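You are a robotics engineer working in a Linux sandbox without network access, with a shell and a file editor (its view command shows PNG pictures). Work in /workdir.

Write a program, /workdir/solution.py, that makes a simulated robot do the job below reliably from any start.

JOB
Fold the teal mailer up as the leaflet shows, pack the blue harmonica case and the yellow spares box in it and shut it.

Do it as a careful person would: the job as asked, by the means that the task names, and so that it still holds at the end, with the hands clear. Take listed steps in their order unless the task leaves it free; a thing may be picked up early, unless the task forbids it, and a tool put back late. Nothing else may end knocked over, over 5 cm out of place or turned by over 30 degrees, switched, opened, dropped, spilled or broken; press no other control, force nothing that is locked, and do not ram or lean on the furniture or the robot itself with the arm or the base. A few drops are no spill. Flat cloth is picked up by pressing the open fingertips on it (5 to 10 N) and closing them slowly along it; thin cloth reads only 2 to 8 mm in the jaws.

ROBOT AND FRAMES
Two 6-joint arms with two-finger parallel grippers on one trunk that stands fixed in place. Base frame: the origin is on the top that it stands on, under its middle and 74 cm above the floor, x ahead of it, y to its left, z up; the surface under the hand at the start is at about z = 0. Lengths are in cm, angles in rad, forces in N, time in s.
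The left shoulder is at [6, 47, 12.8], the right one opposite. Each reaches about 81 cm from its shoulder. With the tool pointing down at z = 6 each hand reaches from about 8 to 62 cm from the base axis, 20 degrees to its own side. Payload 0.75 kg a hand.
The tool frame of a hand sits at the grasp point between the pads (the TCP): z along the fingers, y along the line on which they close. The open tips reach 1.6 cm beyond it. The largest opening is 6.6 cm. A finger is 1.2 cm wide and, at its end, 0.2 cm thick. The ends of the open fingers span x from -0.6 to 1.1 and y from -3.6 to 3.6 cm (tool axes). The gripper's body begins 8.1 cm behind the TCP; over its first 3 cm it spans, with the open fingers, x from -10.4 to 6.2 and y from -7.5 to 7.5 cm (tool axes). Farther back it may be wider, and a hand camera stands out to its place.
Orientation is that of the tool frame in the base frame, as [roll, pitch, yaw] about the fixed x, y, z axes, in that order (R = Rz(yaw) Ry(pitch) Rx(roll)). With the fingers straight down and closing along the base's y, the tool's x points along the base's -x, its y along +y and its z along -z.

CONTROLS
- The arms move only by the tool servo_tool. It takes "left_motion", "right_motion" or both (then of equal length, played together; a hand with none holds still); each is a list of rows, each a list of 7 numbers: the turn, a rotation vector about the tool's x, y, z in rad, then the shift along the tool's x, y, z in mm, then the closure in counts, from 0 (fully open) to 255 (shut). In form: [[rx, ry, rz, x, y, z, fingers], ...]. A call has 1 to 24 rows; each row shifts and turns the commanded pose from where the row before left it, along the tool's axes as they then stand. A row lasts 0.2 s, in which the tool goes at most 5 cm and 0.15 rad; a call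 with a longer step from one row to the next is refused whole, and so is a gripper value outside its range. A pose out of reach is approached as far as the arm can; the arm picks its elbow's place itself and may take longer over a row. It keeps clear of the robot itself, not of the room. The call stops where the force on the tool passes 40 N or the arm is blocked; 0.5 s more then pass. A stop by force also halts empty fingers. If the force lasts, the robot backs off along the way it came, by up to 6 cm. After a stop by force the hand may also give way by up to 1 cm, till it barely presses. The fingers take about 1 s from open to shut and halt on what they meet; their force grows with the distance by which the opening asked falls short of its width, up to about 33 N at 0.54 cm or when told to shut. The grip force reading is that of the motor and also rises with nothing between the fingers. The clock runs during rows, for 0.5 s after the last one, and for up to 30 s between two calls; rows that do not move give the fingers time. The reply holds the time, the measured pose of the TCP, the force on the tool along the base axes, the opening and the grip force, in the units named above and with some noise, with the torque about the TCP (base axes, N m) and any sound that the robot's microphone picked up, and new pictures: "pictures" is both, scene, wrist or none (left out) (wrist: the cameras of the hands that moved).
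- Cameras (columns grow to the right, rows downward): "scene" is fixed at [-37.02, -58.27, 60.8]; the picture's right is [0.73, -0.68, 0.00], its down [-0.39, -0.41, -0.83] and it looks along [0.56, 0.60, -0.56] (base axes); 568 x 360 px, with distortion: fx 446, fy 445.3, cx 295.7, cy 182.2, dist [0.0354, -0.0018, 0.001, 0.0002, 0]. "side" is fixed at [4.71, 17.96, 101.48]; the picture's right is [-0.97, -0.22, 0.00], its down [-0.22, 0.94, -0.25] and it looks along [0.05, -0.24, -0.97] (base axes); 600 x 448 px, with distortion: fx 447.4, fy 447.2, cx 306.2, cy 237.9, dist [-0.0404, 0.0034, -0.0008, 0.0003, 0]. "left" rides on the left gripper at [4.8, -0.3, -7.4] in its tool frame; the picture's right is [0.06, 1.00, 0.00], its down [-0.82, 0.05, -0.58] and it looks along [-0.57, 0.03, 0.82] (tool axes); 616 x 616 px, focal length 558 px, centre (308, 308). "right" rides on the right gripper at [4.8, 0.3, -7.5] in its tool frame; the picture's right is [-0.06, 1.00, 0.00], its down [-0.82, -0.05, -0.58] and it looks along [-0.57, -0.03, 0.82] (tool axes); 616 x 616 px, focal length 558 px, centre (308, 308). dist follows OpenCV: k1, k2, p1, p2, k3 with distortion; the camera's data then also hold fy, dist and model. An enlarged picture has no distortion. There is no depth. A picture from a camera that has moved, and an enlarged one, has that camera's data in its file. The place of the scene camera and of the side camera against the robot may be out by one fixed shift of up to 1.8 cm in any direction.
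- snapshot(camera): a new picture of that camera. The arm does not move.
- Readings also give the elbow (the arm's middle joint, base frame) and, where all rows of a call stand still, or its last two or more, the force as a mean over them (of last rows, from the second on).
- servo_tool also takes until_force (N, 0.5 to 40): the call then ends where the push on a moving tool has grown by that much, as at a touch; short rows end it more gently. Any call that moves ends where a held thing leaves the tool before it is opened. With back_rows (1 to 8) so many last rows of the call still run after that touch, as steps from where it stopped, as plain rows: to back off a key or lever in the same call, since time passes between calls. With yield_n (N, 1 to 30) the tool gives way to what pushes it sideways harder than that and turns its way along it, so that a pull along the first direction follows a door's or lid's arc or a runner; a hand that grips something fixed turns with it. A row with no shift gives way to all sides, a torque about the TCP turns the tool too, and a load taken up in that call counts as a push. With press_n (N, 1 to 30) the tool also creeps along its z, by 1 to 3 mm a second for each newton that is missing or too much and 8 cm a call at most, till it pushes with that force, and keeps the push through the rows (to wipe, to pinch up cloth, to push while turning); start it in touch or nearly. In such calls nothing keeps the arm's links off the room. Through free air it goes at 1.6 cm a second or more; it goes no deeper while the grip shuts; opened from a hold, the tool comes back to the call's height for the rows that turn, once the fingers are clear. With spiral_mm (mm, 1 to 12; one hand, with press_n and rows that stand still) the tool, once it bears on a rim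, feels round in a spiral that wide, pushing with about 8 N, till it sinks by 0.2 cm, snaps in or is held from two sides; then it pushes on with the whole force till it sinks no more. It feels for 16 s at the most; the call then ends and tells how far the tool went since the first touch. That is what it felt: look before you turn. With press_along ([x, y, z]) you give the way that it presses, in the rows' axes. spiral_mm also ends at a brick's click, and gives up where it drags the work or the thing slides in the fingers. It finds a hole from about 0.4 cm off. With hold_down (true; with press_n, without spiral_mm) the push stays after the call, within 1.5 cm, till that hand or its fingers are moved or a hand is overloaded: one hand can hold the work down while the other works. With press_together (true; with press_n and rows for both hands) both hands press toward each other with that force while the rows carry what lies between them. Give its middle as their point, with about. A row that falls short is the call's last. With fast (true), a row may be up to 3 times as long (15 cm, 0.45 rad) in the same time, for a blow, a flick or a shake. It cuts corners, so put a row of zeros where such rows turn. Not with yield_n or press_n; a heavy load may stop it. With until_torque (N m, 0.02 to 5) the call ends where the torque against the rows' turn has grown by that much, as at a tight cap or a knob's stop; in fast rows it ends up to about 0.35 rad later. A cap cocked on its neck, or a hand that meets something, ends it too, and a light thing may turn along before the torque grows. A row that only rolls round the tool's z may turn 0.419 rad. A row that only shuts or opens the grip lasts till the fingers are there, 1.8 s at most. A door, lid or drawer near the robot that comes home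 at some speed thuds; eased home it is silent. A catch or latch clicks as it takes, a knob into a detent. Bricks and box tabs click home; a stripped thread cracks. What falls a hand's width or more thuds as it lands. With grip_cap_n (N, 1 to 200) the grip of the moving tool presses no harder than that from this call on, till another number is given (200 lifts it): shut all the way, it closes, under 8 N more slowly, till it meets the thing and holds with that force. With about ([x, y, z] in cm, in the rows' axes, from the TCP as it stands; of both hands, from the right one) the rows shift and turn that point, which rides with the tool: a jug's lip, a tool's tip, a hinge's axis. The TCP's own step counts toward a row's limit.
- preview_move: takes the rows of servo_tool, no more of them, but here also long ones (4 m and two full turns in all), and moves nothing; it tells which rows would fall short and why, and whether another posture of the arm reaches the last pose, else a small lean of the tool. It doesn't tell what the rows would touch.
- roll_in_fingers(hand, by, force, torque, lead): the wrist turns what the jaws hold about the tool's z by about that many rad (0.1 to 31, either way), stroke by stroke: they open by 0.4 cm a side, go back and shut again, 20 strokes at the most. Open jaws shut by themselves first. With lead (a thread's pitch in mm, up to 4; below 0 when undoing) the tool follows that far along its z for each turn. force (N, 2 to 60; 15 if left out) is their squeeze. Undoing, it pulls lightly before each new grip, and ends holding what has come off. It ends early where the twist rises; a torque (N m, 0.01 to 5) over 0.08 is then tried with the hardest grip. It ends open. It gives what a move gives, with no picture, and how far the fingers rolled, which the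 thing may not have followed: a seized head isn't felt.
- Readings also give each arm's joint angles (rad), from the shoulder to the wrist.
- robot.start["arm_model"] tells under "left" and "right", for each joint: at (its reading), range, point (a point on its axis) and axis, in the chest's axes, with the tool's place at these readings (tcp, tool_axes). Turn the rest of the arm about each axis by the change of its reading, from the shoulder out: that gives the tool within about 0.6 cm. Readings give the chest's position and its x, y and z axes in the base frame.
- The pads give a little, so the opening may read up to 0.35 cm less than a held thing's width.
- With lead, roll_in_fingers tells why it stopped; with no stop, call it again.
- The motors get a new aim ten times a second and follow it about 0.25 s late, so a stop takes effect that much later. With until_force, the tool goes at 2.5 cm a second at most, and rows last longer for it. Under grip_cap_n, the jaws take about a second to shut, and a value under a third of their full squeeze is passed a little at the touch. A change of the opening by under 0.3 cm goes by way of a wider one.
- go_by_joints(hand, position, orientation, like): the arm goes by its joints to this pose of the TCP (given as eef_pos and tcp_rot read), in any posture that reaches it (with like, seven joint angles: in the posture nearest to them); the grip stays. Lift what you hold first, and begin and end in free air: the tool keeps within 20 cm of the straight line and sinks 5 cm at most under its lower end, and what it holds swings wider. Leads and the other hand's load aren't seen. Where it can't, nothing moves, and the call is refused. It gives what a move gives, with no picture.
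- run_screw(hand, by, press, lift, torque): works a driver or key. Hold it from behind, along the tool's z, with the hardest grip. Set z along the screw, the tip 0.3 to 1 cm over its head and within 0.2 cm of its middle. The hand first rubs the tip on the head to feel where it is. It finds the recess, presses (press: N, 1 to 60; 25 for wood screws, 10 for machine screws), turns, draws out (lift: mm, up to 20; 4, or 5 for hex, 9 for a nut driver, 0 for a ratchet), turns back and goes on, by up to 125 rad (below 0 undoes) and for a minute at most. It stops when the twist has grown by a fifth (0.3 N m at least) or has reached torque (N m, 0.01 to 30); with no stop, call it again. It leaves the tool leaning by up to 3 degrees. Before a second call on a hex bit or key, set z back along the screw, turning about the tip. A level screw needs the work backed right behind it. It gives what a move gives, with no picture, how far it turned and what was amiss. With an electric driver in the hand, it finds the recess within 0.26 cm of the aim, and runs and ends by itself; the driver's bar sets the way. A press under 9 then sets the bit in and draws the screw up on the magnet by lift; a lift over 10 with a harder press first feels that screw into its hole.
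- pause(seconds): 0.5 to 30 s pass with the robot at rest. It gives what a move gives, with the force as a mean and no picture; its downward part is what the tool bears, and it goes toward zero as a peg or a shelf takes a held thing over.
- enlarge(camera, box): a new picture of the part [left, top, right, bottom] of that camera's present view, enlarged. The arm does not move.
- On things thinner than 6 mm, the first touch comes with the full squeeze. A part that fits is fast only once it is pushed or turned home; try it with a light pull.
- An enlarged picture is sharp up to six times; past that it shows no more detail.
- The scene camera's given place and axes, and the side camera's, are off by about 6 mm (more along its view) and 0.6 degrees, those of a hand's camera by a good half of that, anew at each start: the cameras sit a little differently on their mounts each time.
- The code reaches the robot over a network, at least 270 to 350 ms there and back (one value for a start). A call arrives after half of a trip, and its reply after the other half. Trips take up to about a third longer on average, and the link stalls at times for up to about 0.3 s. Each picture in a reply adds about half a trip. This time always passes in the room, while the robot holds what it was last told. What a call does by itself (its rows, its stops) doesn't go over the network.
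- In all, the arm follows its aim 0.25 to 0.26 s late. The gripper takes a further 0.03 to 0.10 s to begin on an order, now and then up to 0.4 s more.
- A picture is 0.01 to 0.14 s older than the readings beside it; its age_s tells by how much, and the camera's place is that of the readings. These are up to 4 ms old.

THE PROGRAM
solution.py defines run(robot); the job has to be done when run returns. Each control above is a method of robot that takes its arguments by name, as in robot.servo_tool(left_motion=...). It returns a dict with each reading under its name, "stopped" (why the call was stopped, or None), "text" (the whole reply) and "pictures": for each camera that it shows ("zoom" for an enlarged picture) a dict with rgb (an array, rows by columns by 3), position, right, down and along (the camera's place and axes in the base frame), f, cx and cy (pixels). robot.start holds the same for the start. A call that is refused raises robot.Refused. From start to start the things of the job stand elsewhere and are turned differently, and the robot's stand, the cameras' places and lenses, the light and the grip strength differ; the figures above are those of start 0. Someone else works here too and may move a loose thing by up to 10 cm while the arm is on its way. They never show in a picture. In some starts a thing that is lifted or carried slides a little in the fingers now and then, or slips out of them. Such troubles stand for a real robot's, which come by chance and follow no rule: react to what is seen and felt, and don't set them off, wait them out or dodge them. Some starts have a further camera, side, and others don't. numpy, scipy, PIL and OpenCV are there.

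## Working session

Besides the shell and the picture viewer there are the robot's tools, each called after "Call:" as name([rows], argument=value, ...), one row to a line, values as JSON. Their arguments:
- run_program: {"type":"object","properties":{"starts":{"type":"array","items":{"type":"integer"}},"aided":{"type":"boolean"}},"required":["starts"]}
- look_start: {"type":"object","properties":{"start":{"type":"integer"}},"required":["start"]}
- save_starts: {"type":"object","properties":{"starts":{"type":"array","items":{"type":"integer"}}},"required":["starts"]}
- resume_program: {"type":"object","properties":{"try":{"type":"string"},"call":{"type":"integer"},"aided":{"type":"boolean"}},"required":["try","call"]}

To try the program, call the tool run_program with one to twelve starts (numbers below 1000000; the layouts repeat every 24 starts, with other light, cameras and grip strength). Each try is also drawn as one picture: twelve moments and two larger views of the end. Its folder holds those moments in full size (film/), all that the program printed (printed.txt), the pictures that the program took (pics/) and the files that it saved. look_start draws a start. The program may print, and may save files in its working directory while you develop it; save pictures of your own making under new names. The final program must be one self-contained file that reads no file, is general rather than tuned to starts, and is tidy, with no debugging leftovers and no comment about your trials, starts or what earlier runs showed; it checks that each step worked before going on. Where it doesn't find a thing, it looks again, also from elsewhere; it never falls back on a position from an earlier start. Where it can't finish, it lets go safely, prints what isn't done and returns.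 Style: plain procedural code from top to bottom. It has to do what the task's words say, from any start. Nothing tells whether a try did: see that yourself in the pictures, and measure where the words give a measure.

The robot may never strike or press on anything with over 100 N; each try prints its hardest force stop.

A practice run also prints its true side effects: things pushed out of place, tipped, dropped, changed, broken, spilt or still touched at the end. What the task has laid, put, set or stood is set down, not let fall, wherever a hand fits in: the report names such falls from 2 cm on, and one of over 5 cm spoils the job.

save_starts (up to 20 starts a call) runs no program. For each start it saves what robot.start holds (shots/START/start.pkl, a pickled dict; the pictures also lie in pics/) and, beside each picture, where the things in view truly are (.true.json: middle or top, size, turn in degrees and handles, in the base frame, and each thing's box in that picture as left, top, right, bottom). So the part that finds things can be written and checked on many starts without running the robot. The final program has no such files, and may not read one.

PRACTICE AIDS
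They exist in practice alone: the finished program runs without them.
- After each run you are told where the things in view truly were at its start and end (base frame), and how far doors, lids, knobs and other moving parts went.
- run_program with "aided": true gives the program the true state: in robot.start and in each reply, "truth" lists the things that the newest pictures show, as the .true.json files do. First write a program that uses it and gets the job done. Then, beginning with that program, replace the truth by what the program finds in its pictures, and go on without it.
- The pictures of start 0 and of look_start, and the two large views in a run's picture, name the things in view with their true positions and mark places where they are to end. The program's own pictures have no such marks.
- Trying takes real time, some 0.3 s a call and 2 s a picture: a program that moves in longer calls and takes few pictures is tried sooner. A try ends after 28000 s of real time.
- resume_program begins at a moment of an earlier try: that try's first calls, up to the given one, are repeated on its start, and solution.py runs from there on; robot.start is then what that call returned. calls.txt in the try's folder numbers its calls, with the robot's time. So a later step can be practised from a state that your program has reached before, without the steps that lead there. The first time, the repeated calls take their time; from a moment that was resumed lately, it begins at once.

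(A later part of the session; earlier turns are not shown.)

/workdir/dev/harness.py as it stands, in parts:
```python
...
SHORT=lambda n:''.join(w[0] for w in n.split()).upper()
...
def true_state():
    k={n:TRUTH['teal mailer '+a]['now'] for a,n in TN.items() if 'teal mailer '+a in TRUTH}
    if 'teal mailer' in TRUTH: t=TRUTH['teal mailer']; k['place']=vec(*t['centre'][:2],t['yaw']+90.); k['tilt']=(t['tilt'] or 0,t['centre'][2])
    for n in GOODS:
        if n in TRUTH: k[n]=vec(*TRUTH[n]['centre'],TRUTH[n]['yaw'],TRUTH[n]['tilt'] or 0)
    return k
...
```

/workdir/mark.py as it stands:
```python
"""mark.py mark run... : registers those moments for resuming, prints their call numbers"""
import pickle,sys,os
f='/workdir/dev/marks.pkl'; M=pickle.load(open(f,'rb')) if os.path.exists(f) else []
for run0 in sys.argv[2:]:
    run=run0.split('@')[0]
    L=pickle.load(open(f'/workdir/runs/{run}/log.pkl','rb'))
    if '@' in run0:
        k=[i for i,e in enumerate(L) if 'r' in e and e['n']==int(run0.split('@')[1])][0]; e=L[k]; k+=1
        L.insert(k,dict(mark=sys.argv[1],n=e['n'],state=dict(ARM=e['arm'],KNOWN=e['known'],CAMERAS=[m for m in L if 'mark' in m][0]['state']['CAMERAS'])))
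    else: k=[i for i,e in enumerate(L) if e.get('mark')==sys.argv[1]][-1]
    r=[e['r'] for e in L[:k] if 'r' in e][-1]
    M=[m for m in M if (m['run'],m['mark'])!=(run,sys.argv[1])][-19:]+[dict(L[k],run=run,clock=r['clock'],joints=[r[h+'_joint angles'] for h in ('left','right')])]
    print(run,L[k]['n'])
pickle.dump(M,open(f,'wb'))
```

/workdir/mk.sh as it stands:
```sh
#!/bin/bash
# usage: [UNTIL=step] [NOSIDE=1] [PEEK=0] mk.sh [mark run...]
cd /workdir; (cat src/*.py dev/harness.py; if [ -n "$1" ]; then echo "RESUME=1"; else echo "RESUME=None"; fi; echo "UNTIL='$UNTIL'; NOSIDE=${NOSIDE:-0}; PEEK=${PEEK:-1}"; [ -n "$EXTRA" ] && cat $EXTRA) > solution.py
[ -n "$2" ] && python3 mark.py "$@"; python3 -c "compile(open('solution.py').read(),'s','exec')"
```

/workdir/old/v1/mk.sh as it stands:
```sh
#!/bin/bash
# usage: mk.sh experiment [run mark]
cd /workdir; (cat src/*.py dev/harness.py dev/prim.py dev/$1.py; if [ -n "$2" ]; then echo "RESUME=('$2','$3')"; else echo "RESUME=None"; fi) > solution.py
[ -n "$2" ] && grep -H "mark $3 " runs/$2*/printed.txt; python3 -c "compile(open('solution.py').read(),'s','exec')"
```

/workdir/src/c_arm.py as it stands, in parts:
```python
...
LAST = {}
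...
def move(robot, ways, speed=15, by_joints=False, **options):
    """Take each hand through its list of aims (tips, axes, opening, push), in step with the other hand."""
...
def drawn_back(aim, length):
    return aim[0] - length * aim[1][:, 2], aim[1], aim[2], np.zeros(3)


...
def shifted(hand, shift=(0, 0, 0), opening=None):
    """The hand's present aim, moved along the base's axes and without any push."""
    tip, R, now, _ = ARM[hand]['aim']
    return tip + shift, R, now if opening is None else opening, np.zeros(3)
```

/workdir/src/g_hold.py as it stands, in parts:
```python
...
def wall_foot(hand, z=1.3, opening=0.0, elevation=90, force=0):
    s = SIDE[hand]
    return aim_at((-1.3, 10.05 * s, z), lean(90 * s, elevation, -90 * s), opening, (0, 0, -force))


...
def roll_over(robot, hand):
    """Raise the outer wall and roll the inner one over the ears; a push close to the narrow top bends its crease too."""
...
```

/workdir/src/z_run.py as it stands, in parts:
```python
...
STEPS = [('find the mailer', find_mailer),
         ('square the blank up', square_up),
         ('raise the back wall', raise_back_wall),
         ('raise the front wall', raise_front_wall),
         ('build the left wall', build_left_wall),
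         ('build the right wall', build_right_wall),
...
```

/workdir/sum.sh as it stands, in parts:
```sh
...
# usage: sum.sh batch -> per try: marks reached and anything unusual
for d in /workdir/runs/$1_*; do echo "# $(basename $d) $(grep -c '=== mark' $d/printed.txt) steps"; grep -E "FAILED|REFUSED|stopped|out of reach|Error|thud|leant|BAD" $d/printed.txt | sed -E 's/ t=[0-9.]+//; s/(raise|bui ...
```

Call:
run_program(starts=[159,160,163,165,166,168], aided=true)

```text
start 159: the program ran to its end; ended at 909 s after 479 calls; force stops 0; side effects: none; picture: runs/070_start159/film.png
truly, at the start (base frame, cm): teal mailer middle [9.0, -19.5, 0.2], turned -88.0 degrees; blue harmonica case middle [7.5, 22.0, 1.8], turned -180.0 degrees; teal mailer inside top [9.4, -19.5, 0.3], turned -88.0 degrees; yellow spares box middle [7.5, 29.2, 1.3], turned -180.0 degrees; teal mailer tuck flap middle [36.2, -18.5, 0.2], turned to -0.0 degrees (shut 90.0, open 0.0); teal mailer lid middle [27.4, -18.8, 0.2], turned to -0.0 degrees (shut 90.0, open 0.0); teal mailer right lid wing middle [27.9, -30.7, 0.2], turned to 0.0 degrees (shut 90.0, open 0.0); teal mailer left lid wing middle [26.9, -6.9, 0.2], turned to 0.0 degrees (shut 90.0, open 0.0); red patch lead middle [41.2, 24.2, 0.3]; mailer leaflet middle [56.0, -12.9, 13.3], turned -81.0 degrees; teal mailer back wall middle [18.3, -19.2, 0.2], turned to -0.0 degrees (shut 90.0, open 0.0); teal mailer right back ear middle [18.6, -31.7, 0.2], turned to 0.0 degrees (shut 90.0, open 0.0); red plug middle [50.9, 21.9, 0.6], turned -90.0 degrees; teal mailer left back ear middle [17.7, -6.7, 0.2], turned to 0.0 degrees (shut 90.0, open 0.0); red plug middle [50.9, 26.4, 0.6], turned -90.0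 degrees; teal mailer left inner wall middle [8.1, 2.3, 0.2], turned to 0.0 degrees (shut 90.0, open 0.0)
truly, at the end (base frame, cm): teal mailer middle [24.5, -2.5, 0.2], turned -89.0 degrees; blue harmonica case middle [23.4, -2.4, 1.7], turned -90.0 degrees; teal mailer inside top [24.9, -2.5, 0.3], turned -89.0 degrees; yellow spares box middle [27.9, -2.3, 1.2], turned -91.0 degrees; teal mailer left wall top middle [24.4, 7.5, 7.5], turned to 84.7 degrees (shut 90.0, open 0.0); teal mailer left outer wall middle [24.4, 7.8, 3.8], turned to 89.6 degrees (shut 90.0, open 0.0); teal mailer left lid wing middle [24.7, 6.7, 4.5], turned to 89.2 degrees (shut 90.0, open 0.0); teal mailer left back ear middle [27.5, 7.5, 3.6], turned to 89.5 degrees (shut 90.0, open 0.0); teal mailer left inner wall middle [24.4, 7.1, 3.9], turned to 94.7 degrees (shut 90.0, open 0.0); teal mailer left front ear middle [20.8, 7.5, 3.9], turned to 89.5 degrees (shut 90.0, open 0.0); red patch lead middle [41.2, 24.2, 0.3]; teal mailer lid middle [24.6, -2.5, 7.2], turned to 91.8 degrees (shut 90.0, open 0.0); trackball ball middle [28.7, -56.8, 3.1], turned 87.0 degrees; teal mailer back wall middle [30.1, -2.4, 3.8], turned to 90.5 degrees (shut 90.0, open 0.0); small white dish middle [28.7, -56.8, 1.0], turned -93.0 degrees; teal mailer right wall top middle [24.7, -12.5, 7.5], turned to 84.6 degrees (shut 90.0, open 0.0)
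truly, parts that move: teal mailer tuck flap turns from 90 (shut) to 0 (open) degrees: -0 at the start, -0 to 105.4 on the way, 87.6 at the end; teal mailer lid turns from 90 (shut) to 0 (open) degrees: -0 at the start, -1 to 92.5 on the way, 91.8 at the end; teal mailer right lid wing turns from 90 (shut) to 0 (open) degrees: 0 at the start, -0.2 to 106.3 on the way, 89.2 at the end; teal mailer left lid wing turns from 90 (shut) to 0 (open) degrees: 0 at the start, -9.3 to 109.4 on the way, 89.2 at the end; teal mailer back wall turns from 90 (shut) to 0 (open) degrees: -0 at the start, -0 to 149.3 on the way, 90.5 at the end; teal mailer right back ear turns from 90 (shut) to 0 (open) degrees: 0 at the start, -31.7 to 147.9 on the way, 89.5 at the end; teal mailer left back ear turns from 90 (shut) to 0 (open) degrees: 0 at the start, -42.8 to 143.4 on the way, 89.5 at the end; teal mailer left inner wall turns from 90 (shut) to 0 (open) degrees: 0 at the start, 0 to 109.3 on the way, 94.7 at the end

start 160: the program ran to its end; ended at 893 s after 490 calls; force stops 0; side effects: none; picture: runs/070_start160/film.png
truly, at the start (base frame, cm): teal mailer middle [9.4, -19.7, 0.2], turned -115.0 degrees; blue harmonica case middle [13.3, 24.4, 1.8], turned -1.0 degrees; teal mailer inside top [9.8, -19.9, 0.3], turned -115.0 degrees; yellow spares box middle [13.1, 17.2, 1.3], turned -1.0 degrees; teal mailer left inner wall middle [18.8, 0.1, 0.2], turned to 0.0 degrees (shut 90.0, open 0.0); teal mailer tuck flap middle [34.0, -31.3, 0.2], turned to -0.0 degrees (shut 90.0, open 0.0); mailer leaflet middle [55.7, -11.3, 13.3], turned -99.0 degrees; teal mailer left wall top middle [17.1, -3.5, 0.2], turned to 0.0 degrees (shut 90.0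, open 0.0); teal mailer left back ear middle [23.0, -12.3, 0.2], turned to 0.0 degrees (shut 90.0, open 0.0); teal mailer left lid wing middle [31.1, -16.8, 0.2], turned to 0.0 degrees (shut 90.0, open 0.0); teal mailer lid middle [26.1, -27.6, 0.2], turned to -0.0 degrees (shut 90.0, open 0.0); red patch lead middle [41.2, 24.2, 0.3]; teal mailer left outer wall middle [15.4, -7.1, 0.2], turned to -0.0 degrees (shut 90.0, open 0.0); red plug middle [50.9, 21.8, 0.6], turned -90.0 degrees; teal mailer right lid wing middle [21.0, -38.4, 0.2], turned to 0.0 degrees (shut 90.0, open 0.0); teal mailer back wall middle [17.8, -23.7, 0.2], turned to -0.0 degrees (shut 90.0, open 0.0)
truly, at the end (base frame, cm): teal mailer middle [24.5, -2.3, 0.2], turned -90.0 degrees; blue harmonica case middle [23.3, -2.3, 1.7], turned 89.0 degrees; teal mailer inside top [24.9, -2.3, 0.3], turned -90.0 degrees; yellow spares box middle [28.0, -2.4, 1.2], turned 90.0 degrees; teal mailer left wall top middle [24.5, 7.7, 7.5], turned to 85.4 degrees (shut 90.0, open 0.0); teal mailer left outer wall middle [24.5, 8.0, 3.8], turned to 89.6 degrees (shut 90.0, open 0.0); teal mailer left lid wing middle [24.8, 6.9, 4.5], turned to 89.2 degrees (shut 90.0, open 0.0); teal mailer left back ear middle [27.6, 7.7, 3.7], turned to 89.5 degrees (shut 90.0, open 0.0); teal mailer left inner wall middle [24.5, 7.3, 3.9], turned to 94.0 degrees (shut 90.0, open 0.0); teal mailer left front ear middle [21.3, 7.7, 3.7], turned to 89.5 degrees (shut 90.0, open 0.0); trackball ball middle [29.1, -53.0, 3.1], turned 64.0 degrees; goods tray middle [13.2, 20.8, 0.6], turned -91.0 degrees; red patch lead middle [41.2, 24.2, 0.3]; teal mailer lid middle [24.6, -2.3, 7.2], turned to 92.1 degrees (shut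 90.0, open 0.0); small white dish middle [29.1, -53.0, 1.0], turned -116.0 degrees; teal mailer back wall middle [30.1, -2.3, 3.8], turned to 90.3 degrees (shut 90.0, open 0.0)
truly, parts that move: teal mailer left inner wall turns from 90 (shut) to 0 (open) degrees: 0 at the start, 0 to 109.2 on the way, 94 at the end; teal mailer tuck flap turns from 90 (shut) to 0 (open) degrees: -0 at the start, -0 to 110.7 on the way, 87.5 at the end; teal mailer left wall top turns from 90 (shut) to 0 (open) degrees: 0 at the start, 0 to 97.3 on the way, 85.4 at the end; teal mailer left back ear turns from 90 (shut) to 0 (open) degrees: 0 at the start, -44.7 to 144 on the way, 89.5 at the end; teal mailer left lid wing turns from 90 (shut) to 0 (open) degrees: 0 at the start, -9.6 to 105.7 on the way, 89.2 at the end; teal mailer lid turns from 90 (shut) to 0 (open) degrees: -0 at the start, -1.6 to 93.2 on the way, 92.1 at the end; teal mailer left outer wall turns from 90 (shut) to 0 (open) degrees: -0 at the start, -0.1 to 90.3 on the way, 89.6 at the end; teal mailer right lid wing turns from 90 (shut) to 0 (open) degrees: 0 at the start, -1.3 to 110.1 on the way, 89.2 at the end

start 163: the program ran to its end; ended at 1036 s after 580 calls; force stops 0; side effects: none; picture: runs/070_start163/film.png
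truly, at the start (base frame, cm): teal mailer middle [11.0, -16.4, 0.2], turned -84.0 degrees; blue harmonica case middle [8.4, 33.5, 1.8], turned 5.0 degrees; teal mailer inside top [11.4, -16.4, 0.3], turned -84.0 degrees; yellow spares box middle [9.0, 26.3, 1.3], turned 5.0 degrees; teal mailer tuck flap middle [38.1, -13.7, 0.2], turned to -0.0 degrees (shut 90.0, open 0.0); teal mailer left lid wing middle [28.1, -2.7, 0.2], turned to 0.0 degrees (shut 90.0, open 0.0); teal mailer lid middle [29.3, -14.6, 0.2], turned to -0.0 degrees (shut 90.0, open 0.0); mailer leaflet middle [55.2, -18.7, 13.3], turned -89.0 degrees; teal mailer left back ear middle [18.9, -3.1, 0.2], turned to 0.0 degrees (shut 90.0, open 0.0); teal mailer back wall middle [20.3, -15.5, 0.2], turned to -0.0 degrees (shut 90.0, open 0.0); teal mailer right lid wing middle [30.5, -26.5, 0.2], turned to 0.0 degrees (shut 90.0, open 0.0); red patch lead middle [41.2, 24.2, 0.3]; teal mailer right back ear middle [21.4, -28.0, 0.2], turned to 0.0 degrees (shut 90.0, open 0.0); teal mailer left outer wall middle [9.6, -2.5, 0.2], turned to -0.0 degrees (shut 90.0, open 0.0); teal mailer left wall top middle [9.2, 1.5, 0.2], turned to 0.0 degrees (shut 90.0, open 0.0); teal mailer left inner wall middle [8.8, 5.4, 0.2], turned to 0.0 degrees (shut 90.0, open 0.0)
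truly, at the end (base frame, cm): teal mailer middle [24.6, -2.3, 0.2], turned -90.0 degrees; blue harmonica case middle [23.5, -2.2, 1.7], turned 89.0 degrees; teal mailer inside top [25.0, -2.3, 0.3], turned -90.0 degrees; yellow spares box middle [28.2, -2.3, 1.2], turned 90.0 degrees; teal mailer left wall top middle [24.7, 7.7, 7.6], turned to 74.0 degrees (shut 90.0, open 0.0); teal mailer left outer wall middle [24.7, 8.0, 3.8], turned to 89.8 degrees (shut 90.0, open 0.0); teal mailer left lid wing middle [25.0, 6.9, 4.5], turned to 89.2 degrees (shut 90.0, open 0.0); teal mailer left inner wall middle [24.7, 7.3, 4.0], turned to 105.2 degrees (shut 90.0, open 0.0); teal mailer left back ear middle [27.8, 7.6, 3.6], turned to 89.5 degrees (shut 90.0, open 0.0); teal mailer left front ear middle [21.6, 7.7, 3.7], turned to 89.5 degrees (shut 90.0, open 0.0); trackball ball middle [29.6, -53.6, 3.1], turned 76.0 degrees; red patch lead middle [41.2, 24.2, 0.3]; teal mailer lid middle [24.7, -2.3, 7.2], turned to 91.9 degrees (shut 90.0, open 0.0); small white dish middle [29.6, -53.6, 1.0], turned -104.0 degrees; teal mailer back wall middle [30.3, -2.4, 3.8], turned to 90.5 degrees (shut 90.0, open 0.0); teal mailer right wall top middle [24.6, -12.4, 7.5], turned to 84.6 degrees (shut 90.0, open 0.0)
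truly, parts that move: teal mailer tuck flap turns from 90 (shut) to 0 (open) degrees: -0 at the start, -0 to 108.1 on the way, 87.7 at the end; teal mailer left lid wing turns from 90 (shut) to 0 (open) degrees: 0 at the start, -5.1 to 103.7 on the way, 89.2 at the end; teal mailer lid turns from 90 (shut) to 0 (open) degrees: -0 at the start, -2.9 to 93 on the way, 91.9 at the end; teal mailer left back ear turns from 90 (shut) to 0 (open) degrees: 0 at the start, -43.9 to 131.8 on the way, 89.5 at the end; teal mailer back wall turns from 90 (shut) to 0 (open) degrees: -0 at the start, -0 to 149.3 on the way, 90.5 at the end; teal mailer right lid wing turns from 90 (shut) to 0 (open) degrees: 0 at the start, -1.5 to 108 on the way, 89.2 at the end; teal mailer right back ear turns from 90 (shut) to 0 (open) degrees: 0 at the start, -33.3 to 152.5 on the way, 89.5 at the end; teal mailer left outer wall turns from 90 (shut) to 0 (open) degrees: -0 at the start, -0.1 to 90.1 on the way, 89.8 at the end

start 165: the program ran to its end; ended at 625 s after 317 calls; force stops 0; side effects: none; picture: runs/070_start165/film.png
truly, at the start (base frame, cm): teal mailer middle [11.9, -18.1, 0.2], turned -79.0 degrees; blue harmonica case middle [8.6, 22.3, 1.8], turned 177.0 degrees; teal mailer inside top [12.3, -18.0, 0.3], turned -79.0 degrees; yellow spares box middle [9.0, 29.5, 1.3], turned 177.0 degrees; teal mailer lid middle [30.0, -14.6, 0.2], turned to -0.0 degrees (shut 90.0, open 0.0); teal mailer tuck flap middle [38.6, -12.9, 0.2], turned to -0.0 degrees (shut 90.0, open 0.0); red patch lead middle [41.2, 24.2, 0.3]; teal mailer left lid wing middle [27.7, -2.9, 0.2], turned to 0.0 degrees (shut 90.0, open 0.0); teal mailer back wall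 middle [21.1, -16.3, 0.2], turned to -0.0 degrees (shut 90.0, open 0.0); red plug middle [50.9, 21.8, 0.6], turned -90.0 degrees; teal mailer right lid wing middle [32.3, -26.3, 0.2], turned to 0.0 degrees (shut 90.0, open 0.0); mailer leaflet middle [56.0, -9.8, 13.3], turned -77.0 degrees; red plug middle [50.9, 26.4, 0.6], turned -90.0 degrees; teal mailer left back ear middle [18.5, -4.1, 0.2], turned to 0.0 degrees (shut 90.0, open 0.0); teal mailer right back ear middle [23.3, -28.6, 0.2], turned to 0.0 degrees (shut 90.0, open 0.0); red t-shirt middle [39.7, 43.3, 4.8], its own corners (two of the hem, then the upper outer ends) [[39.0, 52.7, 0.7], [41.7, 42.3, 0.6], [26.8, 51.3, 1.6], [45.7, 50.2, 0.5]], the middle of its top edge [36.5, 32.2, 0.8], 12% lying open
truly, at the end (base frame, cm): teal mailer middle [22.9, -16.8, 0.2], turned -89.0 degrees; blue harmonica case middle [8.6, 22.3, 1.8], turned 177.0 degrees; teal mailer inside top [23.3, -16.8, 0.3], turned -89.0 degrees; yellow spares box middle [9.0, 29.5, 1.3], turned 177.0 degrees; teal mailer right lid wing middle [30.1, -28.6, 12.8], turned to 0.2 degrees (shut 90.0, open 0.0); teal mailer right back ear middle [29.5, -29.2, 3.6], turned to -10.0 degrees (shut 90.0, open 0.0); teal mailer right inner wall middle [23.1, -38.7, 0.3], turned to 0.4 degrees (shut 90.0, open 0.0); teal mailer right wall top middle [23.1, -34.8, 0.2], turned to 0.3 degrees (shut 90.0, open 0.0); teal mailer tuck flap middle [30.9, -16.7, 21.6], turned to -0.0 degrees (shut 90.0, open 0.0); teal mailer right front ear middle [16.7, -29.3, 3.6], turned to -11.6 degrees (shut 90.0, open 0.0); teal mailer right outer wall middle [23.0, -30.8, 0.2], turned to 0.3 degrees (shut 90.0, open 0.0); teal mailer lid middle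 [30.0, -16.7, 12.9], turned to 0.6 degrees (shut 90.0, open 0.0); trackball ball middle [24.1, -55.3, 3.1], turned 109.0 degrees; red patch lead middle [41.2, 24.2, 0.3]; teal mailer left lid wing middle [29.8, -4.8, 12.8], turned to 1.3 degrees (shut 90.0, open 0.0); teal mailer left wall top middle [22.7, -1.8, 6.2], turned to 38.3 degrees (shut 90.0, open 0.0)
truly, parts that move: teal mailer lid turns from 90 (shut) to 0 (open) degrees: -0 at the start, -0.3 to 2.7 on the way, 0.6 at the end; teal mailer tuck flap turns from 90 (shut) to 0 (open) degrees: -0 at the start, -0 to -0 on the way, -0 at the end; teal mailer left lid wing turns from 90 (shut) to 0 (open) degrees: 0 at the start, 0 to 4.1 on the way, 1.3 at the end; teal mailer back wall turns from 90 (shut) to 0 (open) degrees: -0 at the start, -0 to 149.1 on the way, 83.4 at the end; teal mailer right lid wing turns from 90 (shut) to 0 (open) degrees: 0 at the start, 0 to 0.2 on the way, 0.2 at the end; teal mailer left back ear turns from 90 (shut) to 0 (open) degrees: 0 at the start, -40.4 to 136.8 on the way, 81.7 at the end; teal mailer right back ear turns from 90 (shut) to 0 (open) degrees: 0 at the start, -30.4 to 0.2 on the way, -10 at the end; teal mailer left inner wall turns from 90 (shut) to 0 (open) degrees: 0 at the start, 0 to 116.8 on the way, 69.6 at the end

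start 166: the program ran to its end; ended at 1017 s after 554 calls; force stops 0; side effects: none; picture: runs/070_start166/film.png
truly, at the start (base frame, cm): teal mailer middle [2.3, -19.6, 0.2], turned -67.0 degrees; blue harmonica case middle [6.5, 27.7, 1.8], turned -61.0 degrees; teal mailer inside top [2.7, -19.5, 0.3], turned -67.0 degrees; yellow spares box middle [0.1, 24.3, 1.3], turned -61.0 degrees; blue plug middle [45.9, -52.8, 0.6], turned -90.0 degrees; blue patch lead middle [36.2, -55.1, 0.3]; teal mailer tuck flap middle [27.4, -9.0, 0.2], turned to -0.0 degrees (shut 90.0, open 0.0); blue plug middle [45.9, -57.4, 0.6], turned -90.0 degrees; teal mailer left lid wing middle [14.6, -1.5, 0.2], turned to 0.0 degrees (shut 90.0, open 0.0); trackball ball middle [22.4, -55.5, 3.1], turned 96.0 degrees; teal mailer lid middle [19.3, -12.4, 0.2], turned to -0.0 degrees (shut 90.0, open 0.0); small white dish middle [22.4, -55.5, 1.0], turned -84.0 degrees; mailer leaflet middle [50.0, -17.7, 13.3], turned -95.0 degrees; red patch lead middle [36.2, 24.2, 0.3]; teal mailer left back ear middle [5.8, -4.5, 0.2], turned to 0.0 degrees (shut 90.0, open 0.0); green t-shirt middle [31.9, -73.9, 5.0], its own corners (two of the hem, then the upper outer ends) [[27.6, -83.7, 0.6], [29.5, -80.5, 0.5], [35.9, -83.5, 3.4], [34.4, -83.5, 0.8]], the middle of its top edge [34.0, -68.0, 8.3], 13% lying open
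truly, at the end (base frame, cm): teal mailer middle [25.4, -2.7, 0.2], turned -91.0 degrees; blue harmonica case middle [24.3, -2.4, 1.7], turned -92.0 degrees; teal mailer inside top [25.8, -2.7, 0.3], turned -91.0 degrees; yellow spares box middle [29.0, -2.8, 1.2], turned -91.0 degrees; teal mailer left wall top middle [25.5, 7.3, 7.5], turned to 83.8 degrees (shut 90.0, open 0.0); teal mailer left outer wall middle [25.6, 7.6, 3.8], turned to 89.7 degrees (shut 90.0, open 0.0); teal mailer left lid wing middle [25.9, 6.5, 4.5], turned to 89.2 degrees (shut 90.0, open 0.0); teal mailer left back ear middle [28.7, 7.2, 3.7], turned to 89.5 degrees (shut 90.0, open 0.0); teal mailer left inner wall middle [25.5, 6.9, 3.9], turned to 95.6 degrees (shut 90.0, open 0.0); teal mailer left front ear middle [22.4, 7.3, 3.7], turned to 89.5 degrees (shut 90.0, open 0.0); red patch lead middle [36.2, 24.2, 0.3]; teal mailer lid middle [25.6, -2.7, 7.2], turned to 92.4 degrees (shut 90.0, open 0.0); trackball ball middle [22.4, -55.5, 3.1], turned 96.0 degrees; red plug middle [45.9, 21.8, 0.6], turned -90.0 degrees; small white dish middle [22.4, -55.5, 1.0], turned -84.0 degrees; teal mailer back wall middle [31.1, -2.8, 3.8], turned to 90.0 degrees (shut 90.0, open 0.0)
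truly, parts that move: teal mailer tuck flap turns from 90 (shut) to 0 (open) degrees: -0 at the start, -1.2 to 108.5 on the way, 87.2 at the end; teal mailer left lid wing turns from 90 (shut) to 0 (open) degrees: 0 at the start, -9.8 to 107.5 on the way, 89.2 at the end; teal mailer lid turns from 90 (shut) to 0 (open) degrees: -0 at the start, -4.3 to 95.3 on the way, 92.4 at the end; teal mailer left back ear turns from 90 (shut) to 0 (open) degrees: 0 at the start, -44.2 to 141.9 on the way, 89.5 at the end; teal mailer right lid wing turns from 90 (shut) to 0 (open) degrees: 0 at the start, -0.7 to 107.5 on the way, 89.2 at the end; teal mailer right back ear turns from 90 (shut) to 0 (open) degrees: 0 at the start, -32.8 to 152.7 on the way, 89.5 at the end; teal mailer right inner wall turns from 90 (shut) to 0 (open) degrees: 0 at the start, 0 to 109.6 on the way, 95.3 at the end; teal mailer right wall top turns from 90 (shut) to 0 (open) degrees: 0 at the start, -0.7 to 92.1 on the way, 84.1 at the end

start 168: the program ran to its end; ended at 950 s after 505 calls; force stops 0; side effects: none; picture: runs/070_start168/film.png
truly, at the start (base frame, cm): teal mailer middle [6.8, -19.0, 0.2], turned -77.0 degrees; blue harmonica case middle [15.1, 24.0, 1.8], turned 2.0 degrees; teal mailer inside top [7.2, -18.9, 0.3], turned -77.0 degrees; yellow spares box middle [15.4, 16.8, 1.3], turned 2.0 degrees; teal mailer left lid wing middle [22.1, -3.3, 0.2], turned to 0.0 degrees (shut 90.0, open 0.0); teal mailer tuck flap middle [33.3, -12.9, 0.2], turned to -0.0 degrees (shut 90.0, open 0.0); red patch lead middle [41.2, 24.2, 0.3]; teal mailer lid middle [24.8, -14.9, 0.2], turned to -0.0 degrees (shut 90.0, open 0.0); red plug middle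 [50.9, 21.8, 0.6], turned -90.0 degrees; teal mailer left back ear middle [12.9, -4.8, 0.2], turned to 0.0 degrees (shut 90.0, open 0.0); goods tray middle [15.3, 20.4, 0.6], turned -88.0 degrees; teal mailer right lid wing middle [27.4, -26.5, 0.2], turned to 0.0 degrees (shut 90.0, open 0.0); mailer leaflet middle [55.4, -18.1, 13.3], turned -94.0 degrees; red plug middle [50.9, 26.4, 0.6], turned -90.0 degrees; teal mailer right back ear middle [18.5, -29.2, 0.2], turned to 0.0 degrees (shut 90.0, open 0.0); teal mailer back wall middle [15.9, -16.9, 0.2], turned to -0.0 degrees (shut 90.0, open 0.0)
truly, at the end (base frame, cm): teal mailer middle [24.4, -3.1, 0.2], turned -91.0 degrees; blue harmonica case middle [23.0, -3.0, 1.7], turned 87.0 degrees; teal mailer inside top [24.8, -3.1, 0.3], turned -91.0 degrees; yellow spares box middle [28.0, -3.0, 1.2], turned 89.0 degrees; teal mailer left wall top middle [24.7, 6.9, 7.5], turned to 86.4 degrees (shut 90.0, open 0.0); teal mailer left outer wall middle [24.7, 7.3, 3.8], turned to 89.6 degrees (shut 90.0, open 0.0); teal mailer left lid wing middle [25.0, 6.2, 4.5], turned to 89.2 degrees (shut 90.0, open 0.0); teal mailer left back ear middle [27.8, 6.9, 3.7], turned to 89.5 degrees (shut 90.0, open 0.0); teal mailer left inner wall middle [24.7, 6.6, 3.9], turned to 93.1 degrees (shut 90.0, open 0.0); teal mailer left front ear middle [21.2, 7.0, 3.9], turned to 89.5 degrees (shut 90.0, open 0.0); goods tray middle [15.3, 20.4, 0.6], turned -88.0 degrees; trackball ball middle [29.3, -54.3, 3.1], turned 85.0 degrees; red patch lead middle [41.2, 24.2, 0.3]; teal mailer lid middle [24.6, -3.1, 7.2], turned to 92.3 degrees (shut 90.0, open 0.0); small white dish middle [29.3, -54.3, 1.0], turned -95.0 degrees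; teal mailer right wall top middle [24.2, -13.1, 7.5], turned to 84.3 degrees (shut 90.0, open 0.0)
truly, parts that move: teal mailer left lid wing turns from 90 (shut) to 0 (open) degrees: 0 at the start, -15.9 to 106.8 on the way, 89.2 at the end; teal mailer tuck flap turns from 90 (shut) to 0 (open) degrees: -0 at the start, -0 to 111.7 on the way, 87.2 at the end; teal mailer lid turns from 90 (shut) to 0 (open) degrees: -0 at the start, -1.5 to 92.3 on the way, 92.3 at the end; teal mailer left back ear turns from 90 (shut) to 0 (open) degrees: 0 at the start, -44.5 to 144.1 on the way, 89.5 at the end; teal mailer right lid wing turns from 90 (shut) to 0 (open) degrees: 0 at the start, -0.6 to 105.8 on the way, 89.2 at the end; teal mailer right back ear turns from 90 (shut) to 0 (open) degrees: 0 at the start, -37.5 to 148.3 on the way, 89.5 at the end; teal mailer back wall turns from 90 (shut) to 0 (open) degrees: -0 at the start, -0 to 150.4 on the way, 90.1 at the end; teal mailer right inner wall turns from 90 (shut) to 0 (open) degrees: 0 at the start, -0.2 to 110 on the way, 95.1 at the end
```

```bash
cd /workdir && for s in 165 163 166; do echo "#### $s"; grep -n "=== mark" runs/070_start$s/printed.txt | tr '\n' ' '; echo; awk '/lift_side/{f=1} /mark build_left/{f=0} f' runs/070_start$s/printed.txt | grep -vE "(/settle|/travel|/bear_down|/anchor):.* w [0-9.]* *$|^[0-9]+ t=[0-9.]+ [^ ]* *$|^  |^Trace|^<run|^$" | sed -E 's/ t=[0-9.]+//; s/(raise|build)_(back|front|left|right)_wall\///; s/ [a-z_]+\/([a-z_]+:)/ \1/' | cut -c1-170 | head -48; done
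```

```text
#### 165
25:=== mark find_mailer at call 39 67:=== mark square_up at call 95 100:=== mark raise_back_wall at call 136 146:=== mark raise_front_wall at call 193 
234 lift_side:1042 | l -3.1 13.5 12.3 e -1 1 -2 F -5 20 -5 w 0.21 
235 lift_side:1045 | l -3.1 19.5 13.9 e -1 2 -0 F -1 1 -9 w 2.52 
SEE177 lift_side:1047 [23.2 -17.1 0.4] d -0.0 0.0 0.2 err 0.3 -0.3 -0.6 fit 140 216 TILT(1, 0.4) LO=36/31 LT=14/8
242 nudge_back_wall:1056 | l 5.9 10.5 11.3 e 2 0 -3 F 16 -16 -2 w 0.00 
243 nudge_back_wall:1057 | l 10.0 10.6 10.6 e -0 1 -2 F -14 15 -2 w 0.00 
SEE182 nudge_back_wall:1059 [23.2 -17.0 0.4] d -0.0 0.1 -0.0 err 0.3 -0.2 -0.6 fit 154 239 TILT(1, 0.4) B=87/88 L=-0/1 LO=27/24
249 roll_over:1106 | l -1.4 9.2 5.1 e -1 -3 2 F -4 12 5 w 6.60 
250 roll_over:1107 | l -1.3 8.4 2.6 e -0 -3 -1 F -4 16 1 w 3.90 
251 roll_over:1108 | l -1.4 9.7 1.5 e -1 -4 2 F 6 -26 3 w 0.84 
252 roll_side:1119 | l -1.6 9.7 1.3 e -3 -3 2 F 5 -23 10 w 0.84 
253 roll_side:1121 | l -1.4 10.1 8.2 e -1 1 -14 F -6 16 -6 w 4.98 
SEE190 roll_side:1125 [23.3 -17.0 0.1] d 0.1 -0.0 -0.3 err 0.4 -0.2 0.1 fit 181 254 TILT(1, 0.3) LO=52/nan LT=34/38 LI=63/nan
260 nudge_back_wall:1056 | l 5.9 10.5 11.1 e 2 -0 -5 F 14 -16 -1 w 0.00 
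261 nudge_back_wall:1057 | l 10.1 10.5 10.4 e 1 0 -4 F -14 14 -1 w 0.00 
SEE194 nudge_back_wall:1059 [23.2 -17.0 0.3] d -0.1 0.0 0.2 err 0.3 -0.2 -0.7 fit 187 248 TILT(1, 0.3) B=86/86 L=-1/1 LO=47/47
267 roll_over:1106 | l -1.2 7.5 5.6 e 1 -1 -2 F -5 18 -1 w 6.57 
268 roll_over:1107 | l -1.3 8.6 2.5 e -0 -1 -2 F -7 27 -1 w 4.08 
269 roll_over:1108 | l -1.5 9.8 1.0 e -2 -3 -3 F 7 -30 0 w 0.84 
270 roll_side:1119 | l -1.5 9.8 0.8 e -2 -2 -3 F 7 -27 6 w 0.84 
271 roll_side:1121 | l -1.3 10.1 8.4 e -0 0 -12 F -5 19 -6 w 4.98 
SEE202 roll_side:1125 [23.3 -17.0 0.2] d 0.1 0.0 -0.2 err 0.4 -0.2 0.2 fit 170 231 TILT(1, 0.3) LO=51/nan LT=38/38 LI=64/nan
278 nudge_back_wall:1056 | l 5.9 10.6 11.1 e 2 1 -6 F 15 -16 -1 w 0.00 
279 nudge_back_wall:1057 | l 10.1 10.6 10.4 e 1 1 -4 F -14 15 -2 w 0.00 
SEE206 nudge_back_wall:1059 [23.2 -17.0 0.4] d -0.1 0.0 0.2 err 0.3 -0.2 -0.6 fit 182 242 TILT(1, 0.2) B=86/86 L=-1/1 LO=48/48
285 roll_over:1106 | l -1.1 7.8 5.6 e 2 2 -2 F -5 18 -1 w 6.60 
286 roll_over:1107 | l -1.3 8.7 2.5 e 0 0 -2 F -7 26 -2 w 4.11 
287 roll_over:1108 | l -1.5 9.8 1.0 e -2 -2 -3 F 6 -30 0 w 0.84 
288 roll_side:1119 | l -1.6 9.8 0.7 e -3 -2 -4 F 5 -26 5 w 0.84 
289 roll_side:1121 | l -1.3 10.2 8.4 e -0 1 -12 F -5 19 -7 w 4.95 
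SEE214 roll_side:1125 [23.3 -17.0 0.2] d 0.1 0.0 -0.2 err 0.4 -0.2 -0.8 fit 178 245 TILT(1, 0.3) LO=51/nan LT=40/38 LI=64/nan
296 nudge_back_wall:1056 | l 6.0 10.6 11.0 e 3 1 -7 F 15 -16 -2 w 0.00 
297 nudge_back_wall:1057 | l 10.0 10.6 10.5 e -0 1 -3 F -14 14 -0 w 0.00 
SEE218 nudge_back_wall:1059 [23.2 -17.0 0.4] d -0.1 -0.0 0.2 err 0.3 -0.2 -0.6 fit 192 262 TILT(1, 0.2) B=87/86 L=-2/1 LO=49/48
303 roll_over:1106 | l -1.2 7.6 5.6 e 1 1 -2 F -6 19 -1 w 6.60 
304 roll_over:1107 | l -1.2 8.6 2.4 e 1 -0 -3 F -7 27 -3 w 3.87 
305 roll_over:1108 | l -1.4 9.8 1.0 e -1 -2 -3 F 7 -30 1 w 0.84 
306 roll_side:1119 | l -1.5 9.8 0.7 e -2 -2 -4 F 6 -25 6 w 0.84 
307 roll_side:1121 | l -1.3 10.1 8.5 e -0 1 -11 F -5 20 -6 w 4.95 
SEE226 roll_side:1125 [23.3 -17.0 0.3] d 0.1 0.0 -0.1 err 0.4 -0.2 -0.7 fit 182 238 TILT(1, 0.2) LO=51/nan LT=40/38 LI=65/nan
FAILED the tabs of the left wall do not go home
313 let_go:1494 | l -0.0 30.1 21.2 e 1 1 1 F -1 -1 -7 w 6.57 
314 let_go:1494 | r -5.8 -7.5 10.3 e 1 0 0 F 0 3 -9 w 2.19 
#### 163
24:=== mark find_mailer at call 37 49:=== mark square_up at call 70 85:=== mark raise_back_wall at call 114 123:=== mark raise_front_wall at call 160 200:=== mark build_left_wall at call 263 257:=== mark build_right_wall at call 343 351:=== mark pack_goods at call 466 403:=== mark crease_lid_flaps at call 535 417:=== mark lead_wings_in at call 554 436:=== mark shut_lid at call 578 439:=== mark park_hands at call 580 
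202 lift_side:1042 | l -2.9 13.4 12.3 e 1 -0 -1 F -6 22 -5 w 0.18 
203 lift_side:1045 | l -3.0 19.3 13.9 e 0 -0 -1 F -1 1 -9 w 2.48 
SEE155 lift_side:1047 [23.1 -17.0 0.5] d -0.0 0.1 0.1 err 0.2 -0.0 -0.5 fit 238 314 TILT(1, 0.5) LO=35/31 LT=18/4
210 nudge_back_wall:1056 | l 6.1 10.6 10.9 e 4 1 -8 F 16 -18 -1 w 0.00 
211 nudge_back_wall:1057 | l 10.0 10.7 10.3 e 0 2 -5 F -15 16 -1 w 0.00 
SEE160 nudge_back_wall:1059 [23.1 -17.0 0.9] d -0.0 0.1 0.4 err 0.2 0.0 -0.1 fit 260 329 TILT(1, 0.4) B=86/87 L=1/1 LO=23/22
217 roll_over:1106 | l -1.2 9.2 5.0 e 1 -3 1 F -5 14 3 w 6.60 
218 roll_over:1107 | l -1.3 8.6 2.3 e -0 -1 -4 F -7 29 -1 w 4.12 
219 roll_over:1108 | l -1.5 9.4 1.3 e -2 -6 -0 F 7 -34 4 w 0.82 
220 roll_side:1119 | l -1.6 9.5 1.1 e -3 -5 -0 F 6 -33 8 w 0.81 
221 roll_side:1121 | l -1.3 10.1 8.5 e -0 0 -11 F -8 26 -6 w 4.99 
SEE168 roll_side:1125 [23.1 -17.0 1.3] d 0.0 -0.0 0.4 err 0.2 0.1 0.3 fit 298 456 TILT(1, 0.3) LO=47/nan LT=24/36 LI=70/61
228 nudge_back_wall:1056 | l 6.1 10.5 10.9 e 4 -0 -7 F 14 -17 -2 w 0.00 
229 nudge_back_wall:1057 | l 10.3 10.7 10.3 e 3 2 -5 F -15 16 -1 w 0.00 
SEE172 nudge_back_wall:1059 [23.1 -16.9 1.2] d 0.0 0.0 -0.1 err 0.2 0.2 0.2 fit 234 320 TILT(1, 0.3) B=87/88 L=1/1 LBE=77/83 LO=46/44
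235 roll_over:1106 | l -0.9 7.7 5.5 e 4 1 -3 F -6 19 -0 w 6.57 
236 roll_over:1107 | l -1.0 8.8 2.3 e 3 1 -4 F -7 30 -1 w 4.12 
237 roll_over:1108 | l -1.2 9.6 0.9 e 1 -5 -4 F 7 -35 1 w 0.81 
238 roll_side:1119 | l -1.3 9.6 0.8 e -0 -4 -3 F 7 -35 6 w 0.82 
239 roll_side:1121 | l -1.0 10.1 8.8 e 3 1 -8 F -8 26 -7 w 4.95 
SEE180 roll_side:1125 [23.1 -17.0 1.0] d 0.0 -0.0 -0.2 err 0.2 0.1 -0.0 fit 317 482 TILT(1, 0.3) LFE=80/90 LO=90/90 LT=57/72 LI=76/108
SEE182 roll_side:1130 [23.1 -17.0 1.0] d -0.0 0.0 0.0 err 0.2 0.1 -0.0 fit 218 298 TILT(1, 0.3) B=85/85
250 roll_side:1131 | l -1.7 9.6 7.6 e 3 -2 -9 F 4 -13 5 w 0.00 
254 roll_side:1133 | l -2.2 9.9 7.3 e -2 1 -3 F 4 -14 15 w 0.00 
255 roll_side:1134 | l -2.3 9.9 8.6 e -3 1 -9 F 1 -1 -7 w 0.00 heard: click, click
257 pinch_wall_foot:1089 | l -1.1 10.2 1.0 e 2 1 -5 F 1 -5 5 w 4.95 
261 pinch_wall_foot:1091 | l -1.6 9.7 1.3 e -3 -4 -1 F 3 -20 0 w 0.83 
262 build_left_wall:1156 | l -1.6 9.7 1.3 e -3 -4 -0 F 7 -31 9 w 0.83 
263 build_left_wall:1157 | r -6.1 -7.4 11.8 e -2 1 2 F 1 3 -8 w 3.49 
308 lift_side:1042 | r -3.1 -13.5 12.3 e -1 -1 -2 F -6 -10 -2 w 0.18 
309 lift_side:1045 | r -3.1 -19.2 14.1 e -1 1 1 F 0 2 -9 w 2.48 
SEE232 lift_side:1047 [25.6 -1.9 5.7] d -0.3 0.6 0.3 err 0.2 0.2 -0.3 fit 243 294 TILT(1, 0.3) RO=31/30 RT=15/8
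314 slide:834 | l 1.5 8.5 1.2 e -4 2 -1 F -10 15 8 w 0.82 
SEE234 slide:836 [25.7 -2.9 -10.3] d -0.3 0.1 -0.3 err 0.2 0.1 -0.3 fit 266 313
321 roll_over:1106 | r -1.6 -9.5 4.7 e -3 0 -2 F -3 -9 4 w 6.60 
322 roll_over:1107 | r -1.7 -8.5 2.2 e -4 1 -5 F -5 -12 1 w 4.05 
323 roll_over:1108 | r -1.6 -9.9 1.8 e -3 1 5 F 1 8 13 w 0.83 
324 roll_side:1119 | r -1.6 -9.9 1.7 e -3 1 6 F 1 4 17 w 0.83 heard: click, click
325 roll_side:1121 | r -1.7 -10.1 8.8 e -4 -0 -8 F 0 1 -9 w 4.96 
SEE243 roll_side:1130 [26.1 -2.8 -10.7] d 0.4 0.1 -0.4 err 0.2 0.1 -0.7 fit 176 212 B=85/nan
331 roll_side:1131 | r -2.5 -10.0 8.1 e -5 -2 -4 F -2 -2 4 w 0.00 
335 roll_side:1133 | r -2.3 -9.6 7.6 e -3 2 -0 F 1 0 24 w 0.00 
336 roll_side:1134 | r -2.3 -9.8 9.1 e -3 0 -4 F -0 -0 -8 w 0.00 
338 slide:834 | l -4.6 10.1 1.2 e 0 2 -1 F 8 -16 2 w 0.82 
SEE252 slide:836 [24.6 -1.4 -0.2] d 0.1 0.1 -0.2 err 0.2 0.2 -0.2 fit 363 462 F=89/89 B=85/85
343 build_right_wall:1173 | l -1.9 9.3 9.4 e 1 1 -4 F -0 1 -9 w 4.02 
=== mark build_right_wall at call 343
SEE256 search_goods:1218 yellow [9.2 26.2 5.0] area 133 err 0.2 -0.1 0 z 1.3 tilt 0.0 inbox -15.4 27.8 1.3
#### 166
25:=== mark find_mailer at call 39 74:=== mark square_up at call 105 109:=== mark raise_back_wall at call 148 157:=== mark raise_front_wall at call 207 218:=== mark build_left_wall at call 285 272:=== mark build_right_wall at call 362 332:=== mark pack_goods at call 445 381:=== mark crease_lid_flaps at call 511 396:=== mark lead_wings_in at call 531 412:=== mark shut_lid at call 552 415:=== mark park_hands at call 554 
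248 lift_side:1042 | l -3.0 13.4 12.1 e -0 0 -3 F -6 20 -4 w 0.20 
249 lift_side:1045 | l -2.9 19.4 13.8 e 1 1 -2 F -1 -1 -9 w 2.48 
SEE188 lift_side:1047 [23.2 -16.9 -0.2] d 0.1 0.1 -0.4 err 0.0 0.1 -0.2 fit 159 290 TILT(1, 0.4) LO=33/32 LT=17/9
256 nudge_back_wall:1056 | l 5.9 10.6 10.8 e 2 1 -9 F 14 -16 -2 w 0.00 
257 nudge_back_wall:1057 | l 9.9 10.7 10.4 e -1 2 -4 F -14 13 -1 w 0.00 
SEE193 nudge_back_wall:1059 [23.1 -16.9 0.1] d -0.1 0.0 0.3 err -0.1 0.1 0.1 fit 172 296 TILT(1, 0.3) B=89/88 L=-2/0 LO=27/27
263 roll_over:1106 | l -1.3 9.5 5.0 e -0 -0 1 F -4 12 4 w 6.60 
264 roll_over:1107 | l -1.4 8.7 2.4 e -1 0 -3 F -6 24 0 w 4.10 
265 roll_over:1108 | l -1.4 9.8 1.4 e -1 -2 1 F 4 -21 2 w 0.84 
266 roll_side:1119 | l -1.5 9.9 1.3 e -2 -2 2 F 5 -20 9 w 0.84 heard: click, click
267 roll_side:1121 | l -1.2 10.1 9.0 e 1 1 -6 F -8 25 -4 w 4.98 
SEE201 roll_side:1130 [23.4 -17.0 0.4] d 0.2 -0.1 0.4 err 0.1 0.2 1.4 fit 134 260 TILT(1, 0.3) B=86/84
273 roll_side:1131 | l -2.0 9.8 8.0 e -0 0 -5 F -5 15 0 w 0.00 
277 roll_side:1133 | l -2.1 9.7 7.7 e -1 -1 1 F 2 -7 20 w 0.00 
278 roll_side:1134 | l -2.1 9.7 9.9 e -1 -1 4 F -4 13 -6 w 0.00 
280 pinch_wall_foot:1089 | l -1.1 10.2 1.2 e 2 2 -3 F 1 -5 6 w 5.02 
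283 pinch_wall_foot:1091 | l -1.4 10.0 1.2 e -1 -0 -2 F 6 -20 0 w 0.84 
284 build_left_wall:1156 | l -1.4 10.0 1.1 e -1 -0 -2 F 5 -21 11 w 0.84 
285 build_left_wall:1157 | r -6.1 -7.1 11.6 e 0 3 0 F 1 4 -9 w 3.48 
328 lift_side:1042 | r -3.1 -13.3 12.2 e -1 0 -3 F -6 -11 -4 w 0.20 
329 lift_side:1045 | r -3.1 -19.2 13.8 e -1 1 -2 F 1 3 -9 w 2.50 
SEE248 lift_side:1047 [26.2 -2.2 5.2] d 0.0 0.3 -0.6 err -0.2 0.3 -0.8 fit 185 266 RO=32/30 RT=12/9
334 slide:834 | l 0.7 9.5 1.1 e -1 4 -2 F -7 11 4 w 0.84 
SEE250 slide:836 [26.0 -2.8 -9.1] d -0.0 0.2 0.9 err -0.1 0.2 -0.1 fit 210 304
341 roll_over:1106 | r -1.3 -9.2 4.7 e 0 3 -2 F -6 -10 4 w 6.58 
342 roll_over:1107 | r -1.3 -8.5 2.3 e 0 2 -4 F -1 -5 4 w 4.08 
343 roll_over:1108 | r -1.2 -9.9 1.6 e 1 1 3 F 2 3 10 w 0.84 
344 roll_side:1119 | r -1.2 -9.9 1.4 e 1 1 3 F 5 5 15 w 0.84 heard: click, click
345 roll_side:1121 | r -1.4 -9.8 9.0 e -1 2 -6 F 2 1 -9 w 4.98 
SEE259 roll_side:1130 [26.3 -2.7 -9.3] d 0.3 0.1 -0.2 err -0.1 0.2 -0.3 fit 140 231 B=88/nan
351 roll_side:1131 | r -2.1 -9.9 8.2 e -1 -1 -3 F -3 -5 3 w 0.00 
354 roll_side:1133 | r -1.8 -9.7 7.6 e 2 1 0 F 2 2 24 w 0.00 
355 roll_side:1134 | r -2.0 -9.9 9.3 e -0 -1 -2 F 1 2 -8 w 0.00 
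357 slide:834 | l -5.0 10.3 1.1 e 1 4 -2 F 7 -14 -0 w 0.84 
SEE267 slide:836 [24.3 -1.6 -0.6] d -0.2 -0.1 -0.6 err -0.2 0.2 -0.6 fit 214 328 F=89/90 B=88/84
362 build_right_wall:1173 | l -2.3 9.6 9.7 e -0 1 -1 F 0 -1 -7 w 4.02 
=== mark build_right_wall at call 362
SEE271 search_goods:1218 yellow [-0.3 24.3 120.0] area 116 err -0.4 0.0 1 z 1.3 tilt 0.0 inbox -24.3 26.1 1.3
368 preview every row is in reac
SEE273 pick_goods:1254 yellow [-0.3 24.5 120.0] area 87 err -0.4 0.2 1 z 1.3 tilt 0.0 inbox -24.3 26.1 1.3
374 pick_goods:1260 | l -25.0 25.9 1.1 e -1 1 1 F 1 -1 7 w 6.00 
376 pick_goods:1262 | l -24.8 25.9 0.8 e 0 1 -2 F 2 2 5 w 3.74 
377 pick_goods:1265 | l -10.8 18.8 12.8 e -2 1 -2 F -3 11 -5 w 3.74 
378 stow_goods:1297 | l -5.3 8.1 12.6 e -3 1 -4 F -6 14 -4 w 3.74 
SEE279 stow_goods:1299 [24.3 -1.6 -0.5] d -0.0 0.1 0.1 err -0.1 0.2 -0.5 fit 204 344
384 stow_goods:1301 | l -3.0 0.1 10.5 e -2 1 -5 F -5 18 -6 w 3.74 
388 stow_goods:1305 | l 2.4 0.2 2.2 e -4 2 -9 F -1 -3 -9 w 3.74 
389 stow_goods:1309 | l 2.5 0.2 2.6 e -2 2 -5 F -3 20 -2 w 3.74 
```

```bash
cd /workdir && cat > /tmp/extra.py <<'EOF'
def show(t):
    T=true_state(); print('SHOW',t,{SHORT(k):round(T[k]) for k in ('left top','left inner','left outer','back','left back ear','left front ear') if k in T},repr(LAST['heard']))
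def build_left_wall(robot):
    hand='left'; LAST['heard']=''
    globals()['nudge_back_wall']=lambda r:None
    roll_over(robot,hand); show('rolled')
    move(robot, {hand: [wall_foot(hand, 1.1, 0, a, 6) for a in (97, 88, 97, 90)]}, speed=2); show('rocked')
    for cap,force in ((4,10),(6,14),(9,18)):
        move(robot, {hand: [wall_foot(hand, 1.3, 1.3)]*3+[wall_foot(hand, 3, 1.3)]}, speed=4); show('up')
        move(robot, {hand: [wall_foot(hand, 3)]*5}, grip_cap_n=cap); show('shut')
        move(robot, {hand: [wall_foot(hand, 2.5, force=force), wall_foot(hand, 1.3, force=force)]}, speed=2); show('stroked')
        move(robot, {hand: [wall_foot(hand, 1.3)]*4}, grip_cap_n=200); show('squeezed')
    opened = shifted(hand, opening=5)
    move(robot, {hand: [opened] * 4 + [drawn_back(opened, 8.5)]}, speed=8); show('free')
STEPS[4]=('x',build_left_wall)
EOF
UNTIL=build_left_wall EXTRA=/tmp/extra.py ./mk.sh raise_front_wall 070_start165@248; grep -n "heard" src/*.py | head
```

```text
070_start165 248
src/g_hold.py:298:    s, outer, LAST['heard'] = SIDE[hand], hand + ' outer', ''
src/g_hold.py:307:        if 'click' not in LAST['heard']:
src/g_hold.py:320:        if 'click' in LAST['heard']:
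```

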